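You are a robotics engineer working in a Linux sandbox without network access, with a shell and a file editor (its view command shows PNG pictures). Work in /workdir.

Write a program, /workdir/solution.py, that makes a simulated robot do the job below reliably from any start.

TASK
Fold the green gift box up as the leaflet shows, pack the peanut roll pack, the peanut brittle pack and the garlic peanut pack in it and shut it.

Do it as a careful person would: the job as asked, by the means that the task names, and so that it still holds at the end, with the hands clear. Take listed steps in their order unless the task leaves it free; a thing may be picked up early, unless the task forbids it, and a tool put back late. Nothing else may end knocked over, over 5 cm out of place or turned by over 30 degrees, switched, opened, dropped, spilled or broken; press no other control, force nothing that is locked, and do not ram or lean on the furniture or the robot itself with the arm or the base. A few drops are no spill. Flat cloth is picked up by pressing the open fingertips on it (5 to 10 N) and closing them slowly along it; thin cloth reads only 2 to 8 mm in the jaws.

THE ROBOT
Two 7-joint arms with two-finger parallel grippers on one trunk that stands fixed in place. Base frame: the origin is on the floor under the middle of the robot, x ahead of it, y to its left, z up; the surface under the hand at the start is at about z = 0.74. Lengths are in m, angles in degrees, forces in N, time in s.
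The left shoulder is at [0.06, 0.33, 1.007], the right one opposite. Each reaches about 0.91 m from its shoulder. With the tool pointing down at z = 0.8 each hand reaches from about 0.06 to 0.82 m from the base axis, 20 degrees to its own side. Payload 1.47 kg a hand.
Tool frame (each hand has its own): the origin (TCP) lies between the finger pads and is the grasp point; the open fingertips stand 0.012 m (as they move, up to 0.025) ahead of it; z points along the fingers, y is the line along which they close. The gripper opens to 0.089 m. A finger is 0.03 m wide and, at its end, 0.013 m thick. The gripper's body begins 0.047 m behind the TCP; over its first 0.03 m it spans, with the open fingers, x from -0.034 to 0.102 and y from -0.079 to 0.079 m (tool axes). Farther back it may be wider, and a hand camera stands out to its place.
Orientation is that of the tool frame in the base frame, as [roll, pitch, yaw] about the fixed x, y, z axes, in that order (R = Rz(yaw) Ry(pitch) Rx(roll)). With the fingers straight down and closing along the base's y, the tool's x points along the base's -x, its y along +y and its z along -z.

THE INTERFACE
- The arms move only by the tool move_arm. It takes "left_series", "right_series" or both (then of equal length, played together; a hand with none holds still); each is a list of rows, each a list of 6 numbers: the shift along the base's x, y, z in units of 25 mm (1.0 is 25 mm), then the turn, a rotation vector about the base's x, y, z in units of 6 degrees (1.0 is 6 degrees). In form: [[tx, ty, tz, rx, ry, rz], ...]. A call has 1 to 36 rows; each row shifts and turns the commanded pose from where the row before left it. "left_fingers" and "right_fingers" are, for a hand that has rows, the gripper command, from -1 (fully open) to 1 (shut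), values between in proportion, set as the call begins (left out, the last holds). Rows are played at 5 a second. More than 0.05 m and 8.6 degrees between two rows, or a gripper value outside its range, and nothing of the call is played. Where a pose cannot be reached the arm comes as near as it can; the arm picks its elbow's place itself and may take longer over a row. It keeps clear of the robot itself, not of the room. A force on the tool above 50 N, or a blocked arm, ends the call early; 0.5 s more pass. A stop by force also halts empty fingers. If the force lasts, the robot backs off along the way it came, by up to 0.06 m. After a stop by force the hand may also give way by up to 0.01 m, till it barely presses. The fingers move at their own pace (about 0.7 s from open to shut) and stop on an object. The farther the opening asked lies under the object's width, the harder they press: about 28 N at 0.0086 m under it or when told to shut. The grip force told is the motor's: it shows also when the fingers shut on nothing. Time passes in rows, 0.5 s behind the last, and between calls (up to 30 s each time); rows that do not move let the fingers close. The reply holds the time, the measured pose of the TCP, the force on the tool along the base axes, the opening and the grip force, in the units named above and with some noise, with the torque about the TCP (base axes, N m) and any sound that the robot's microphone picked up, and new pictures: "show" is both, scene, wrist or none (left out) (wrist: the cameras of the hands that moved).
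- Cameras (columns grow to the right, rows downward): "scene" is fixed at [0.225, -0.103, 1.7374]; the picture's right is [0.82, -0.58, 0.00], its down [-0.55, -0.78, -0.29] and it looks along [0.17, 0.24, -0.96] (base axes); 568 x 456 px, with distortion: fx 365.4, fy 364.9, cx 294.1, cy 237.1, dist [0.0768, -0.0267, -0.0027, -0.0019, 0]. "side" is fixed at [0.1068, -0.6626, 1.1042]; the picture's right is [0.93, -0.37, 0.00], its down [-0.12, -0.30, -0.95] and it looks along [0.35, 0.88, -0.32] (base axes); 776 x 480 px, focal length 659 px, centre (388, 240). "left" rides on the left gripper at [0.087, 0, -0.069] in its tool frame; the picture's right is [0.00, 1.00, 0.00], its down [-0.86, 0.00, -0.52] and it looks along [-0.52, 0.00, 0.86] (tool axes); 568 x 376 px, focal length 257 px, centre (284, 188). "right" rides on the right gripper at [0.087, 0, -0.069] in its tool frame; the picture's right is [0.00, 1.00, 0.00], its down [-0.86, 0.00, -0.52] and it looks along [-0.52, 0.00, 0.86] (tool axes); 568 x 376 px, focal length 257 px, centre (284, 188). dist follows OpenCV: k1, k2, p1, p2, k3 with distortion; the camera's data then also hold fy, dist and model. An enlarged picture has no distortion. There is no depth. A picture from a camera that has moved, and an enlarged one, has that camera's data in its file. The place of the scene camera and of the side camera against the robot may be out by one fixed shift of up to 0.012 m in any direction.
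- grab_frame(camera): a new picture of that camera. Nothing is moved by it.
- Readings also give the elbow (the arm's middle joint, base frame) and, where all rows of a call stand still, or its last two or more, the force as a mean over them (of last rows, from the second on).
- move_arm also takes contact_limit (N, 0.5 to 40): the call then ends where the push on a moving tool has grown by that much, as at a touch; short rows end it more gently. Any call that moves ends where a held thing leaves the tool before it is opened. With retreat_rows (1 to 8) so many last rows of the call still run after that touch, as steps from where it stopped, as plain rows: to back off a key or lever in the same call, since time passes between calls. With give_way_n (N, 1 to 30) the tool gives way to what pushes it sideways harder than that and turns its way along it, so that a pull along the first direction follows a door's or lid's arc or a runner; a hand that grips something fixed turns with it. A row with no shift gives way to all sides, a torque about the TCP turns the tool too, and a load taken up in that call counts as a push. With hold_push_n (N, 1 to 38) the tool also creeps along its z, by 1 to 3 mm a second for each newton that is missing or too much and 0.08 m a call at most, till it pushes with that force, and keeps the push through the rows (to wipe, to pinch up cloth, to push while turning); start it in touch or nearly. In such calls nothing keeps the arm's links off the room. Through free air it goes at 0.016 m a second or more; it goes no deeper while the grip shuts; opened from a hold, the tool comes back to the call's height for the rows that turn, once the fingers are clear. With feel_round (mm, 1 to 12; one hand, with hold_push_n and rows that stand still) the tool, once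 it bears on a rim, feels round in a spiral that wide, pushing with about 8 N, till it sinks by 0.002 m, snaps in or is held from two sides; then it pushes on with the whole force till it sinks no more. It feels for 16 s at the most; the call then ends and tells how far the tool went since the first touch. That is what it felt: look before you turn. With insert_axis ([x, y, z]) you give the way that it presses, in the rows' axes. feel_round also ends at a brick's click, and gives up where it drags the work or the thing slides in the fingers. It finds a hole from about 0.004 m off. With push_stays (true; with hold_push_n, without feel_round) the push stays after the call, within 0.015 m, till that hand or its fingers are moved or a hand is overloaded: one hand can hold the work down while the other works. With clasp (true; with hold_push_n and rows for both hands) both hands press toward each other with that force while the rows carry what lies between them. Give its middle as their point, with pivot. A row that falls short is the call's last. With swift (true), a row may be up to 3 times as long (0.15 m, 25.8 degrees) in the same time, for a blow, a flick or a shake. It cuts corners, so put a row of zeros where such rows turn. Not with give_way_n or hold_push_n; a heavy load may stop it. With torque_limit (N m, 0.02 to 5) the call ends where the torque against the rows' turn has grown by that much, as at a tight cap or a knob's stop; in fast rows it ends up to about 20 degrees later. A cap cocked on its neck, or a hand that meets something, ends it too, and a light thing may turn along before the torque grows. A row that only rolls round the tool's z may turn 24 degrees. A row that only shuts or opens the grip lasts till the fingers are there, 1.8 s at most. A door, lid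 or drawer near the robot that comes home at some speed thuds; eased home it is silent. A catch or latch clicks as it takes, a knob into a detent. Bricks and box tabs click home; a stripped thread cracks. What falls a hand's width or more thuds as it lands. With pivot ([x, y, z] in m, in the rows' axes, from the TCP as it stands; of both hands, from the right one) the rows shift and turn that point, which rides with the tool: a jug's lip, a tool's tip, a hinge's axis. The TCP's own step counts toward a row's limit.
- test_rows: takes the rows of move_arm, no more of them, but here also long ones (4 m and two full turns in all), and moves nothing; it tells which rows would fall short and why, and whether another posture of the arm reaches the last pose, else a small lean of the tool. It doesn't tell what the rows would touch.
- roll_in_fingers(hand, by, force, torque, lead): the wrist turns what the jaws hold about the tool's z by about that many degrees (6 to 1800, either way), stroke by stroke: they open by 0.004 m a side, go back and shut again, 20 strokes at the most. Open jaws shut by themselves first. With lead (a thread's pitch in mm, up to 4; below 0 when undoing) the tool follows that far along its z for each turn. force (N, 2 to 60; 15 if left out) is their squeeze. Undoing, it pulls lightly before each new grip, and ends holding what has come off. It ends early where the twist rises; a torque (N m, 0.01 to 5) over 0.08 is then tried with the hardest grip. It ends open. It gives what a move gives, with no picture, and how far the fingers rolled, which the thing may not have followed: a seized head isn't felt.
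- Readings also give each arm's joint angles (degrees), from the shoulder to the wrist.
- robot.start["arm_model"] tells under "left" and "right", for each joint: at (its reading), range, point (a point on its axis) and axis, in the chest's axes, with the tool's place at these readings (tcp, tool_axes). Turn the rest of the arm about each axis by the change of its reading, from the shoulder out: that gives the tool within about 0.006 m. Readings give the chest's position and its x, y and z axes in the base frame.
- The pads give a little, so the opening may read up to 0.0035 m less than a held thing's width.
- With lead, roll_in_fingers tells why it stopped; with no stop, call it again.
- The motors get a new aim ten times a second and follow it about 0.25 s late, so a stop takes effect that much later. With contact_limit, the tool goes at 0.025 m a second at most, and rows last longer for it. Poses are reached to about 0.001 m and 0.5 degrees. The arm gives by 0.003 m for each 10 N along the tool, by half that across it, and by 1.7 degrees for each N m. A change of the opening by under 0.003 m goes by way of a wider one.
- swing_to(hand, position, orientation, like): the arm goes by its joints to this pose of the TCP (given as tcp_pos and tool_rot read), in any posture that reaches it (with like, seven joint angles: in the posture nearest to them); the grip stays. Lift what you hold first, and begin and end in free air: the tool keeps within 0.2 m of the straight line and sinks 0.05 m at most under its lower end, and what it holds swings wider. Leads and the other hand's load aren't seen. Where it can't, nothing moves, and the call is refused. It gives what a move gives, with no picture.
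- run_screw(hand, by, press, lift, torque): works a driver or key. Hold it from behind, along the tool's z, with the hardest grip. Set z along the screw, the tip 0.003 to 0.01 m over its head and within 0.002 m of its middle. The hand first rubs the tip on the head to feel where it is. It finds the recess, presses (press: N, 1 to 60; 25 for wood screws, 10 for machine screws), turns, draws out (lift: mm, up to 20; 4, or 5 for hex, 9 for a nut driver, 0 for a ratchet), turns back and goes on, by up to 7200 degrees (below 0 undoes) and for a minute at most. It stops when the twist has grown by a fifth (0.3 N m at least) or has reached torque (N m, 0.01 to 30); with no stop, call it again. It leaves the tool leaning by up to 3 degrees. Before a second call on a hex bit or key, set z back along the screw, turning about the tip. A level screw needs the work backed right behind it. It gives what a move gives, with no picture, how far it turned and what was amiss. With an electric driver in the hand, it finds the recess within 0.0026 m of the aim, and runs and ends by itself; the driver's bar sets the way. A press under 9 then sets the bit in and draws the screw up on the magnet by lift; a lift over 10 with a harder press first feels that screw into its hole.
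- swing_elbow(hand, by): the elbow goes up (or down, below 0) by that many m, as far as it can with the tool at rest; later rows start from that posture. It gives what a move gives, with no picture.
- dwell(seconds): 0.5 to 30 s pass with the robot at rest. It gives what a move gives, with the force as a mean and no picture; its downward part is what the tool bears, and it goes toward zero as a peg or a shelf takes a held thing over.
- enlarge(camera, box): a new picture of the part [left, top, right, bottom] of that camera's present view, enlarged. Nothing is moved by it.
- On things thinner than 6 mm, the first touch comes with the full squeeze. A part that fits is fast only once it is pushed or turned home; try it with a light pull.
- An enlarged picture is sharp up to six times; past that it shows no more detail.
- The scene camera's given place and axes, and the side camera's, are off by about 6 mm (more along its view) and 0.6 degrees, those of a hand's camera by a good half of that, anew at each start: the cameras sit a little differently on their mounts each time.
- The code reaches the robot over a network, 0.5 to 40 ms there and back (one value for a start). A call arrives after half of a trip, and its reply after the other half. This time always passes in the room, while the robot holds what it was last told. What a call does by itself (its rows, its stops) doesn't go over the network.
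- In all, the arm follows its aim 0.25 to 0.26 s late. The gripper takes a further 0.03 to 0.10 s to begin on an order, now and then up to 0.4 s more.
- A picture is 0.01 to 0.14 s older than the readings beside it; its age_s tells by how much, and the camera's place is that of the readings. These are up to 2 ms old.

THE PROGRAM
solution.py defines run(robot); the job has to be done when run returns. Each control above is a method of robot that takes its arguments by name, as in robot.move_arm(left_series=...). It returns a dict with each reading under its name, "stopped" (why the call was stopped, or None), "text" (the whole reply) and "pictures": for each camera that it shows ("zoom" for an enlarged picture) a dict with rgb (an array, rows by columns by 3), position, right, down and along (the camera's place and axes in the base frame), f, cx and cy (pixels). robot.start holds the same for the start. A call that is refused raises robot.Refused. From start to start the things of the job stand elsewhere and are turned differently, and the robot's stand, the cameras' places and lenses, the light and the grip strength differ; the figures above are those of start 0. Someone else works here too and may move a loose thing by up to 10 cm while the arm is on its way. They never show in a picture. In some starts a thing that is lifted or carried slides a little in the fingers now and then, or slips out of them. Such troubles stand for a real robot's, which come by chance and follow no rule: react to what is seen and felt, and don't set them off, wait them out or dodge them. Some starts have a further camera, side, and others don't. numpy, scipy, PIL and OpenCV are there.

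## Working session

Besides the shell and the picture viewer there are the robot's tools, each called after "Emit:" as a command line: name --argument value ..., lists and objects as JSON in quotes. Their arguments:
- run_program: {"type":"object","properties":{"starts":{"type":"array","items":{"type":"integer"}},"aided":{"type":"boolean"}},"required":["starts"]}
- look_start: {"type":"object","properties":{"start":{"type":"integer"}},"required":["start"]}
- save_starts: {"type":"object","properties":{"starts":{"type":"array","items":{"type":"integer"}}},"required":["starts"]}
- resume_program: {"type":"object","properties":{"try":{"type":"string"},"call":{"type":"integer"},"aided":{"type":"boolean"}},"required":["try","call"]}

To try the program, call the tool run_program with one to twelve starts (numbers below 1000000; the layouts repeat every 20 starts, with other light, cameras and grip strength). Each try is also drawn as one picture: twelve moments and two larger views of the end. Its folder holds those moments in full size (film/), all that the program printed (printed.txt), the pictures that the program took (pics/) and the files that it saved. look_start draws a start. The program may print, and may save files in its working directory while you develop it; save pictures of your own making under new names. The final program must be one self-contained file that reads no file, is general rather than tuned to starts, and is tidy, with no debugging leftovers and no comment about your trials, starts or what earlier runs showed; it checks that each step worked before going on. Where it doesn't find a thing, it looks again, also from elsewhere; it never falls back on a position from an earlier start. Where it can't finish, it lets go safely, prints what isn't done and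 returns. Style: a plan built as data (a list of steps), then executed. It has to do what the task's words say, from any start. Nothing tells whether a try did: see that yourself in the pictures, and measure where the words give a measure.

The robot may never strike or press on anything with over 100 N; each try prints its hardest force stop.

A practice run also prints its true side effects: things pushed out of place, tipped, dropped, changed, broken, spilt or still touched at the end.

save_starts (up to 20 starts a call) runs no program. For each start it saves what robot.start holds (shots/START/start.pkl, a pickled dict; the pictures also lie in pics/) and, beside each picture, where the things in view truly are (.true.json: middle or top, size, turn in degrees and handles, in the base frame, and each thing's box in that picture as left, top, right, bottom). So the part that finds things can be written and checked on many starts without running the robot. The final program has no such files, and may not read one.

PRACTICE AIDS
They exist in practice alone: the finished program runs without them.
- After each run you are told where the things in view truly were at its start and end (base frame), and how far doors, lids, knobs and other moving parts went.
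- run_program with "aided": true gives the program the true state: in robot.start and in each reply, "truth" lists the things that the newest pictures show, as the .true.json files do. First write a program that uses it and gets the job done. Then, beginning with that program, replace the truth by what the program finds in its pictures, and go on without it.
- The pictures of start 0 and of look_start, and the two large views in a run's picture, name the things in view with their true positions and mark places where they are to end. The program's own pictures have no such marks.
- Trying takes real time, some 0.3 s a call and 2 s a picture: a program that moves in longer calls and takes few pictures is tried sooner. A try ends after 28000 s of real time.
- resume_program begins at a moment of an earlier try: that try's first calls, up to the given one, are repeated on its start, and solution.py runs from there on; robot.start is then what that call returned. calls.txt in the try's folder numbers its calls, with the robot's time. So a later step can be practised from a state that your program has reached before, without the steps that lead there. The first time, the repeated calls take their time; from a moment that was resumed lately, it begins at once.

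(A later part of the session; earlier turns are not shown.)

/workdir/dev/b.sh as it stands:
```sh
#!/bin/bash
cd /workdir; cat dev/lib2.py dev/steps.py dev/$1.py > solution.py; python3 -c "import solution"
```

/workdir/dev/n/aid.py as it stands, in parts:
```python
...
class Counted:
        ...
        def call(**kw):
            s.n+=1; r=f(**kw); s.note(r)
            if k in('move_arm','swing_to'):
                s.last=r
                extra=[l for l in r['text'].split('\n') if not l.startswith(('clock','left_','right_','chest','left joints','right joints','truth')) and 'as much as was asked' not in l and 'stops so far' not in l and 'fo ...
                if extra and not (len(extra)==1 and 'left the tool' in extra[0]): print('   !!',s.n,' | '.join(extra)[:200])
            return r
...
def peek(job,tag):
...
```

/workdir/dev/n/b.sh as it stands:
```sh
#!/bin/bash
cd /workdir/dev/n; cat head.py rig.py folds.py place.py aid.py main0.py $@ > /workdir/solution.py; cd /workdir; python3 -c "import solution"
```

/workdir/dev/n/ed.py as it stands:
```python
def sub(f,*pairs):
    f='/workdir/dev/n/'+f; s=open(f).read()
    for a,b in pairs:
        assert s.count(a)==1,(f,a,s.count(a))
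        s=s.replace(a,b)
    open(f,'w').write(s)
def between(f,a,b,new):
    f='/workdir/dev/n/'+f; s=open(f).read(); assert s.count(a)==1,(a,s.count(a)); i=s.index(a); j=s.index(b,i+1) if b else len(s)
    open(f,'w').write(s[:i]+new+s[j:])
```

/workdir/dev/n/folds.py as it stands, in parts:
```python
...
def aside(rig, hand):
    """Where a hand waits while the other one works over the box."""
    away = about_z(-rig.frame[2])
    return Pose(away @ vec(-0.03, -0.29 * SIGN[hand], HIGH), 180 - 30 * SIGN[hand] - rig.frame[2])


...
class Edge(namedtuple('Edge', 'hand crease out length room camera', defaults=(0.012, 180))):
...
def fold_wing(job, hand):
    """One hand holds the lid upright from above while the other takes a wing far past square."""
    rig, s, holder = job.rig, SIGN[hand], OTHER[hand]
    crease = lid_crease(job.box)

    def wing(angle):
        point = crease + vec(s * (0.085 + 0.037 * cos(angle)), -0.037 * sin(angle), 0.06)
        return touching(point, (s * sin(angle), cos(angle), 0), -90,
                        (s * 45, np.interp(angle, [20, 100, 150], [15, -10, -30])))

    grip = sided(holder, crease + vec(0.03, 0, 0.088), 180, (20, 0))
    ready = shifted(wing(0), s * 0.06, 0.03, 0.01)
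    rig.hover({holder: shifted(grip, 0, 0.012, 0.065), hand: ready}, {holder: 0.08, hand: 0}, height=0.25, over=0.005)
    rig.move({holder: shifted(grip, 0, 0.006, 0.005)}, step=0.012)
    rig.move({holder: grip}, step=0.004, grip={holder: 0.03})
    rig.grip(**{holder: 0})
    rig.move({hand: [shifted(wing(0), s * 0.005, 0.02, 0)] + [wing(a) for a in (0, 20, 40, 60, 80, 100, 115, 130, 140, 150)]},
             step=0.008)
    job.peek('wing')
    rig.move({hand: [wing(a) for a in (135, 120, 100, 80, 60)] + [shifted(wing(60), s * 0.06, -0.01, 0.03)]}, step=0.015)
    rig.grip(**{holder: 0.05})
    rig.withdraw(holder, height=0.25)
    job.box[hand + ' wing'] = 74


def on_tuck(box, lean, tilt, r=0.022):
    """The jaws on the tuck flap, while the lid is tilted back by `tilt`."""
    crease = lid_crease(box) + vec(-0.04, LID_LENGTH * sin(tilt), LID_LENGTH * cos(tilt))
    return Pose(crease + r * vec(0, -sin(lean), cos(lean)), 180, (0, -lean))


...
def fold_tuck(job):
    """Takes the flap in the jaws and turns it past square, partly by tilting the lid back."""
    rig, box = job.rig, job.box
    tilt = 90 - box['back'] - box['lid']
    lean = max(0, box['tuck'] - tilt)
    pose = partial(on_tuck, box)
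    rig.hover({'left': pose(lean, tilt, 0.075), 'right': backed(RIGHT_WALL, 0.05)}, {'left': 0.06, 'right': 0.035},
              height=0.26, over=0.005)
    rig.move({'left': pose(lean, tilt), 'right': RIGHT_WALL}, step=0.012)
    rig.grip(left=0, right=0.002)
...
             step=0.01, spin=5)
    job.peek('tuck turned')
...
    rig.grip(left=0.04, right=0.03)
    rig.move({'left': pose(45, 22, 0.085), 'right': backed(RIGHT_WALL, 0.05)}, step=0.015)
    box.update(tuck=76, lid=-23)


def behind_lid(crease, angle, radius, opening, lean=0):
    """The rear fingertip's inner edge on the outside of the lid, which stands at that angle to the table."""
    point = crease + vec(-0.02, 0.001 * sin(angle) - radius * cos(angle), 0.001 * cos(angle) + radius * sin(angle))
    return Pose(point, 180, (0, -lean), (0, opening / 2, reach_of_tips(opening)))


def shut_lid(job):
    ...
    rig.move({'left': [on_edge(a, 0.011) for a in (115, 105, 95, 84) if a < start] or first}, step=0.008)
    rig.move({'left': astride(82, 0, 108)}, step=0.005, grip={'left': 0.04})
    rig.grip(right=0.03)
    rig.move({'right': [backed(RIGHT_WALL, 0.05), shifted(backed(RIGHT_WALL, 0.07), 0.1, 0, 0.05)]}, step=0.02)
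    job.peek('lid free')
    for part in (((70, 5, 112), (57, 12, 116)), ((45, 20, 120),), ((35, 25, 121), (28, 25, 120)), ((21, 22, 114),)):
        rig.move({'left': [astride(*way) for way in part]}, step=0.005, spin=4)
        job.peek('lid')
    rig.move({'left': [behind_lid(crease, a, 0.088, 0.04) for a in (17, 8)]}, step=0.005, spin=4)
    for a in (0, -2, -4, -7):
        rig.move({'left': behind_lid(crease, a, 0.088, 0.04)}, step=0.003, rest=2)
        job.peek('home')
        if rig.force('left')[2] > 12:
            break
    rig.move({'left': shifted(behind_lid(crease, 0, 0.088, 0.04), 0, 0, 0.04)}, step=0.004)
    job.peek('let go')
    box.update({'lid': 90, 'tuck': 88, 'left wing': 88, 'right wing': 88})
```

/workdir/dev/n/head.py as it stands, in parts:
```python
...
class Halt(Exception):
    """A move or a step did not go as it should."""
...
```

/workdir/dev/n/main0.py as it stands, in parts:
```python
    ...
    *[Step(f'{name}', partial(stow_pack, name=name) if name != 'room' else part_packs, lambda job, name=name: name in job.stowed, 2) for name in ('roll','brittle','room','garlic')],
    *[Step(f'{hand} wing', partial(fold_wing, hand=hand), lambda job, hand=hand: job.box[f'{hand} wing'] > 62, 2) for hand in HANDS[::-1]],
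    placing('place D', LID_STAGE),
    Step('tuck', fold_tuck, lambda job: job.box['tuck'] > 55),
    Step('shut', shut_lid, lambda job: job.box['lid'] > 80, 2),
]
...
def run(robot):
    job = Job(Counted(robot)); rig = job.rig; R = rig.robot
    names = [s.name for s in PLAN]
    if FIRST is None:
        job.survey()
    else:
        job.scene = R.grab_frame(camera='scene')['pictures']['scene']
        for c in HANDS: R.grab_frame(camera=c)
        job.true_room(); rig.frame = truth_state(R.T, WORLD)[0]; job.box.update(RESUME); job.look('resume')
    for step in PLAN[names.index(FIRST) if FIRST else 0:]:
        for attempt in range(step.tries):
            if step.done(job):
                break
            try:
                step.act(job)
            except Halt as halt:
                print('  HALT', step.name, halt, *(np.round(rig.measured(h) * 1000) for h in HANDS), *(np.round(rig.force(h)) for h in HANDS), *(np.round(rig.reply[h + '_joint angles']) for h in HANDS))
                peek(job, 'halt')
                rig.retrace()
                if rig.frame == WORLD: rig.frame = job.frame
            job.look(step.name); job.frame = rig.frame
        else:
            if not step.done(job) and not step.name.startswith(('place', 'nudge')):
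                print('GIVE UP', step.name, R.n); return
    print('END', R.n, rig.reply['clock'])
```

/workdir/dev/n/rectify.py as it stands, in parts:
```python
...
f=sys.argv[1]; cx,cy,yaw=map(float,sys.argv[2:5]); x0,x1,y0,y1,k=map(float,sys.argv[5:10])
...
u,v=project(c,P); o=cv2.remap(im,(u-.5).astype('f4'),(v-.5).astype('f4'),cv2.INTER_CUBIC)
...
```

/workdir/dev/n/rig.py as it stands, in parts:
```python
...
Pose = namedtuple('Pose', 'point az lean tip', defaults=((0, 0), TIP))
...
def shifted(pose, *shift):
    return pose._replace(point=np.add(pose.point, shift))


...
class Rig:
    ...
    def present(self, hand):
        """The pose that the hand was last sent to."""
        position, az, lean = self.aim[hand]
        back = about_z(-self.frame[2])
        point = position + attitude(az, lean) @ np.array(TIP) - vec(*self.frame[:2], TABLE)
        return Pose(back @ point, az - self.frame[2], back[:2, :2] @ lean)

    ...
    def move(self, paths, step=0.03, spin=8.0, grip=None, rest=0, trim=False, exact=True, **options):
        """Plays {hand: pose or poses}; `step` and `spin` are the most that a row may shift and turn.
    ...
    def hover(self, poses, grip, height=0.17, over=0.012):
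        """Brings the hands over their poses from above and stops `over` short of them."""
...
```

View /workdir/v/m.png

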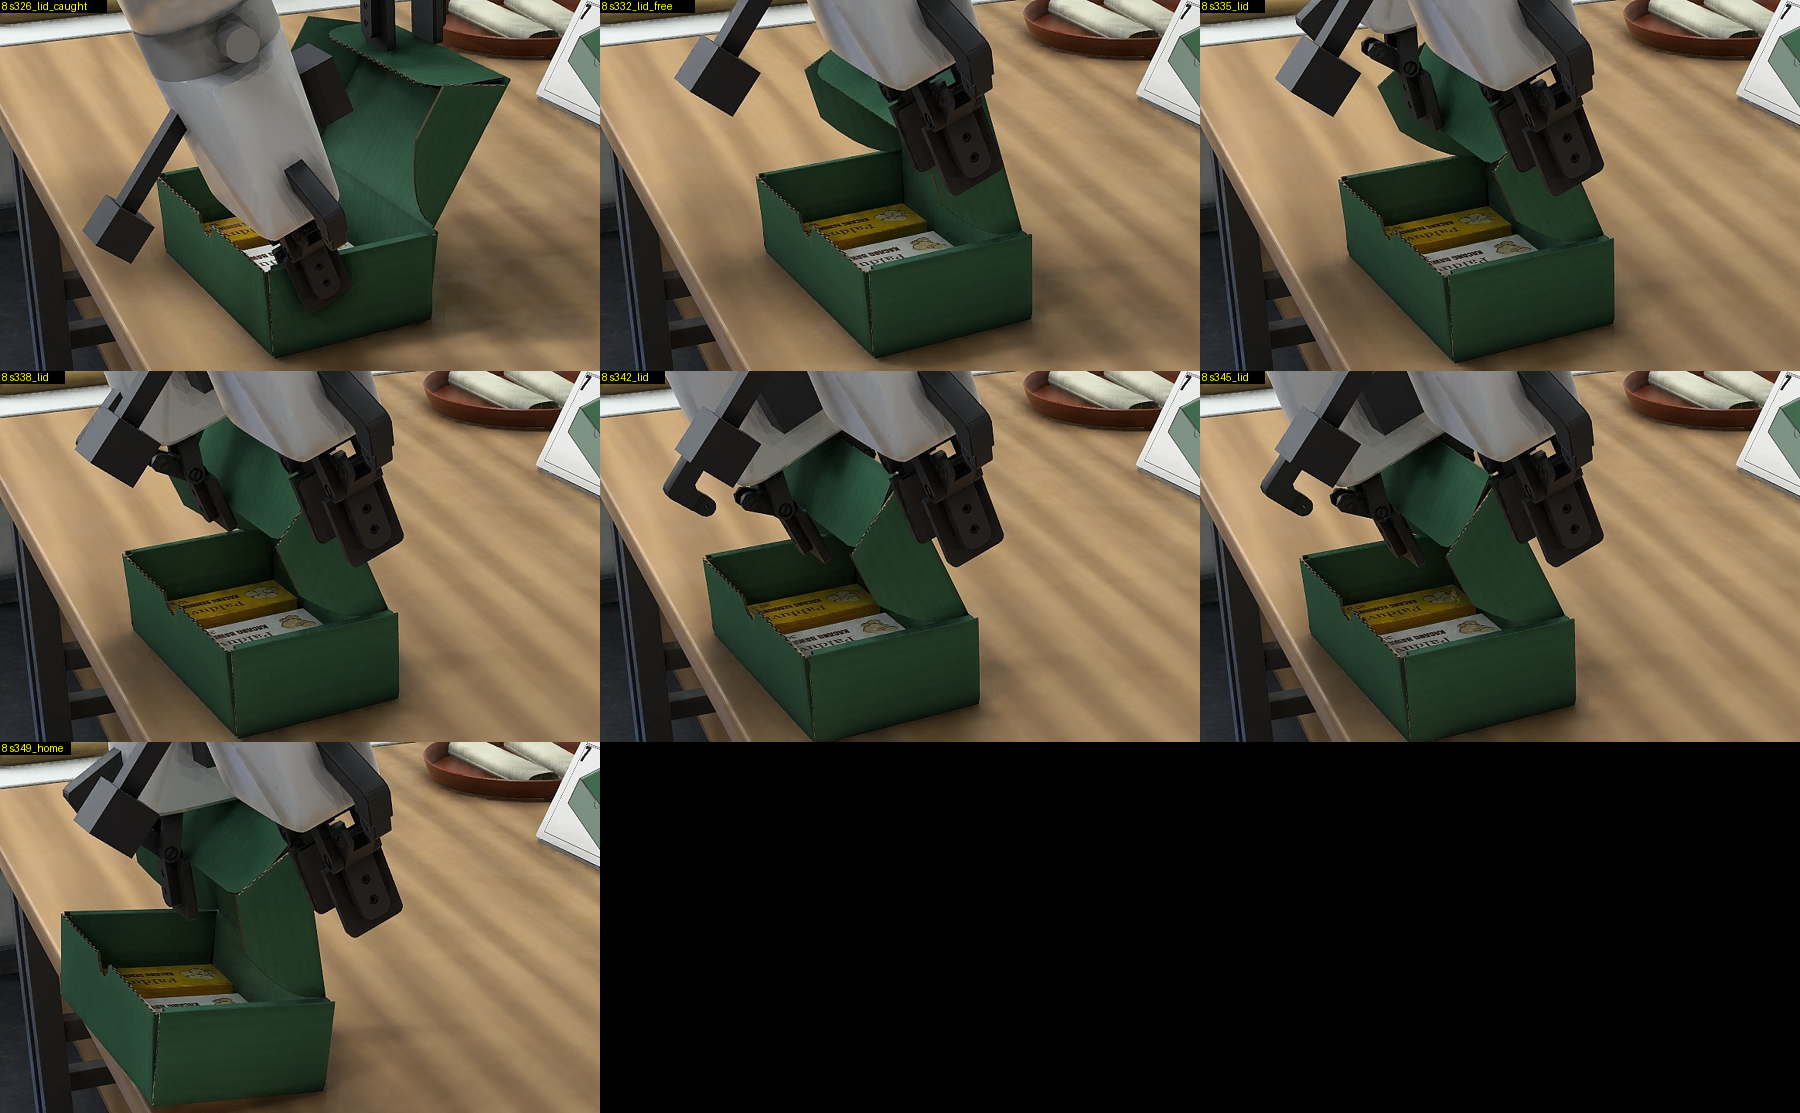

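```bash
cd /workdir
PYTHONPATH=dev/n python3 - <<'E'
from ed import *
sub('folds.py',("""    job.peek('wing')
""","""    job.peek('wing')
    if hand == 'left':
        rig.call('dwell', seconds=20)
    else:
        rig.move({hand: [wing(a) for a in (135, 120, 100, 80, 100, 120, 135, 150) * 3]}, step=0.015)
"""),("""    ready = shifted(wing(0), s * 0.06, 0.03, 0.01)
""","""    start = max(0, job.box[hand + ' wing'] - 25)
    ready = shifted(wing(start), s * 0.06, 0.03, 0.01)
"""),("[shifted(wing(0), s * 0.005, 0.02, 0)] + [wing(a) for a in (0, 20, 40, 60, 80, 100, 115, 130, 140, 150)]","[shifted(wing(start), s * 0.01, 0.02, 0)] + [wing(a) for a in (0, 20, 40, 60, 80, 100, 115, 130, 140, 150) if a >= start]"))
sub('main0.py',("job.box[f'{hand} wing'] > 62, 2)","job.box[f'{hand} wing'] > 85, 2)"),("startswith(('place', 'nudge'))","startswith(('place', 'left wing', 'right wing'))"),("job.box['lid'] > 80, 2)","job.box['lid'] > 80, 1)"))
E
cat > /tmp/r.py <<'E'
FIRST='right wing'; RESUME={'front':87,'back':84,'left top':88,'right outer':90,'left wing':77,'right wing':78}
PEEK=('wing','tuck','lid','guide','home','let','halt')
E
dev/n/b.sh /tmp/r.py; sed -n '480,486p' runs/056_start8/calls.txt
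```

```text
480 797.1 s grab_frame
481 797.1 s grab_frame
482 797.2 s enlarge
483 797.2 s grab_frame
484 802.7 s swing_to
485 804.4 s move_arm
486 806.6 s move_arm
```

Emit:
resume_program --try "056_start8" --call 483 --aided true

```text
start 8: the program ran to its end; ended at 990 s after 134 calls; force stops 0; side effects: none; picture: runs/057_start8/film.png
truly, at the start (base frame, m): green gift box middle [0.563, 0.14, 0.741], turned -26.0 degrees; peanut roll pack middle [0.61, -0.249, 0.754], turned 152.0 degrees; green gift box inside top [0.564, 0.144, 0.742], turned -26.0 degrees; peanut brittle pack middle [0.569, -0.32, 0.754], turned 149.0 degrees; garlic peanut pack middle [0.527, -0.391, 0.754], turned 146.0 degrees; green gift box left front ear middle [0.425, 0.118, 0.741], turned to -0.0 degrees (shut 90.0, open 0.0); green gift box left outer wall middle [0.453, 0.194, 0.741], turned to -0.0 degrees (shut 90.0, open 0.0); green gift box left wall top middle [0.426, 0.207, 0.741], turned to 0.0 degrees (shut 90.0, open 0.0); green gift box left inner wall middle [0.398, 0.221, 0.741], turned to 0.0 degrees (shut 90.0, open 0.0); green gift box front wall middle [0.527, 0.067, 0.741], turned to 0.0 degrees (shut 90.0, open 0.0); green gift box left back ear middle [0.496, 0.263, 0.741], turned to 0.0 degrees (shut 90.0, open 0.0); snack tray middle [0.569, -0.32, 0.746], turned 150.0 degrees; green gift box back wall middle [0.599, 0.214, 0.741], turned to -0.0 degrees (shut 90.0, open 0.0); green gift box left lid wing middle [0.54, 0.334, 0.741], turned to 0.0 degrees (shut 90.0, open 0.0); green gift box right front ear middle [0.63, 0.017, 0.741], turned to -0.0 degrees (shut 90.0, open 0.0); green gift box lid middle [0.635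, 0.286, 0.741], turned to -0.0 degrees (shut 90.0, open 0.0)
truly, at the end (base frame, m): green gift box middle [0.432, 0.037, 0.741], turned -83.0 degrees; peanut roll pack middle [0.424, 0.098, 0.752], turned -173.0 degrees; garlic peanut pack middle [0.427, 0.038, 0.752], turned -173.0 degrees; green gift box right wall top middle [0.444, -0.054, 0.798], turned to 84.4 degrees (shut 90.0, open 0.0); green gift box left wall top middle [0.421, 0.128, 0.798], turned to 86.4 degrees (shut 90.0, open 0.0); green gift box right lid wing middle [0.447, -0.048, 0.782], turned to 88.3 degrees (shut 90.0, open 0.0); green gift box left lid wing middle [0.426, 0.122, 0.782], turned to 90.4 degrees (shut 90.0, open 0.0); green gift box lid middle [0.44, 0.038, 0.803], turned to 90.9 degrees (shut 90.0, open 0.0); green gift box right outer wall middle [0.444, -0.056, 0.77], turned to 89.5 degrees (shut 90.0, open 0.0); green gift box right inner wall middle [0.443, -0.051, 0.77], turned to 95.3 degrees (shut 90.0, open 0.0); green gift box left outer wall middle [0.421, 0.13, 0.77], turned to 89.5 degrees (shut 90.0, open 0.0); green gift box right front ear middle [0.412, -0.057, 0.769], turned to 89.4 degrees (shut 90.0, open 0.0); green gift box left back ear middle [0.454, 0.131, 0.77], turned to 89.4 degrees (shut 90.0, open 0.0); green gift box left inner wall middle [0.421, 0.125, 0.77], turned to 92.9 degrees (shut 90.0, open 0.0); green gift box right back ear middle [0.477, -0.049, 0.77], turned to 89.4 degrees (shut 90.0, open 0.0); green gift box tuck flap middle [0.384, 0.031, 0.782], turned to 86.6 degrees (shut 90.0, open 0.0)
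truly, parts that move: green gift box left front ear turns from 90 (shut) to 0 (open) degrees: -0 at the start, -0 to 97.1 on the way, 89.4 at the end; green gift box left outer wall turns from 90 (shut) to 0 (open) degrees: -0 at the start, -0 to 92.8 on the way, 89.5 at the end; green gift box left wall top turns from 90 (shut) to 0 (open) degrees: 0 at the start, -3 to 88 on the way, 86.4 at the end; green gift box left inner wall turns from 90 (shut) to 0 (open) degrees: 0 at the start, 0 to 139.6 on the way, 92.9 at the end; green gift box front wall turns from 90 (shut) to 0 (open) degrees: 0 at the start, 0 to 89.7 on the way, 86.8 at the end; green gift box left back ear turns from 90 (shut) to 0 (open) degrees: 0 at the start, 0 to 95.9 on the way, 89.4 at the end; green gift box back wall turns from 90 (shut) to 0 (open) degrees: -0 at the start, -0 to 83.9 on the way, 83.7 at the end; green gift box left lid wing turns from 90 (shut) to 0 (open) degrees: 0 at the start, 0 to 152.9 on the way, 90.4 at the end
1.5 | F [-2  1  7] [ 1 -1  1]
 > 46 right wing back=84 LFE=89 LI=93 LO=90 LT=87 LW=76 RFE=89 RO=90 RT=86 RW=87 | off -0.2 -3.0 yaw -1.2 | F [1 0 0] [ 0  1 -1]
 > 54 wing back=84 LBE=89 LFE=89 LI=93 LO=90 LT=87 LW=153 lid=6 RT=86 RW=87 tuck=-4 | off 1.9 -2.3 yaw 1.2 | F [ 0 -1 -1] [0 1 7]
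 > 64 left wing back=84 LFE=89 LI=93 LO=90 LT=86 LW=91 RFE=89 RO=90 RT=86 RW=87 | off 0.9 -1.1 yaw 0.6 | F [0 0 0] [ 0  0 -1]
 > 72 tuck turned back=83 front=87 LBE=89 LW=90 lid=-56 RBE=90 RFE=90 RI=94 RO=90 RT=86 tuck=145 | off -0.8 -0.6 yaw 0.2 | F [-1 -1  2] [0 1 1]
 > 83 tuck back=74 LFE=89 LI=93 LO=90 LT=86 LW=90 lid=-20 RFE=90 RO=90 RT=85 RW=87 tuck=68 | off 0.0 0.0 yaw 0.0 [('r', [-61, -1, 12], 90, 0), ('b', [58, -2, 12], 89, 0), ('p', [-1, -6, 12], 89, 0)] | F [-1  0  0] [1 0 0]
 > 91 lid caught back=84 front=87 LW=90 lid=-34 RBE=90 RFE=90 RI=95 RO=90 RT=85 RW=87 tuck=132 | off 0.7 -0.8 yaw -0.1 | F [0 1 3] [0 0 0]
 > 97 lid free back=84 front=87 LBE=89 LI=93 LO=90 LT=86 LW=90 lid=19 RT=84 RW=87 tuck=102 | off 0.7 -0.7 yaw 0.1 | F [ 0 -1  1] [0 0 0]
 > 100 lid back=84 front=87 LBE=89 LFE=89 LI=93 LO=90 LT=86 LW=90 lid=42 RW=87 tuck=107 | off 0.7 -0.7 yaw 0.1 | F [0 1 1] [ 0  0 -1]
 > 103 lid back=84 front=87 LBE=89 LFE=89 LI=93 LO=90 LT=86 LW=90 lid=53 RW=88 tuck=112 | off 0.7 -0.7 yaw 0.1 | F [-1  1  2] [ 0  0 -1]
 > 106 lid back=84 front=87 LBE=89 LFE=89 LI=93 LO=90 LT=86 LW=90 lid=68 RW=88 tuck=110 | off 0.5 -0.3 yaw -0.1 | F [ 0 -1  2] [0 0 0]
 > 109 lid back=84 front=87 LBE=89 LFE=89 LI=93 LO=90 LT=86 LW=90 lid=76 RW=88 tuck=102 | off 0.4 -1.3 yaw -0.1 | F [ 0 -1  0] [ 1  0 -1]
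 > 113 home back=84 front=87 LBE=89 LFE=89 LI=93 LO=90 LT=86 LW=90 lid=95 RT=84 tuck=84 | off 0.5 -21.9 yaw 3.4 | F [1 1 1] [0 0 0]
 > 116 home back=84 front=87 LBE=89 LFE=89 LI=93 LO=90 LT=86 LW=90 lid=97 RT=84 tuck=82 | off 0.5 -21.9 yaw 3.4 | F [0 0 0] [ 1  0 -1]
 > 119 home back=84 front=87 LBE=89 LFE=89 LI=93 LO=90 LT=86 LW=90 lid=98 RT=84 tuck=81 | off 0.5 -21.9 yaw 3.4 | F [0 0 6] [0 1 0]
 > 122 home back=84 front=87 LBE=89 LFE=89 LI=93 LO=90 LT=86 LW=90 lid=98 RT=84 tuck=80 | off 0.7 -21.9 yaw 3.5 | F [-4 -4 16] [0 0 0]
 > 126 let go back=84 front=87 LBE=89 LFE=89 LI=93 LO=90 LT=86 LW=90 lid=91 RT=84 tuck=87 | off 0.7 -21.9 yaw 3.5 | F [0 0 0] [0 0 0]
 > 134 shut LBE=89 LI=93 LO=90 LT=86 LW=90 lid=91 RFE=89 RI=95 RO=90 RT=84 RW=88 | off 0.9 -21.8 yaw 3.4 [('r', [-61, -26, 12], 93, 0), ('b', [59, -19, 12], 93, 0), ('p', [-1, -27, 12], 93, 0)] | F [1 0 0] [ 0 -1  0]
END 134 989.9
```

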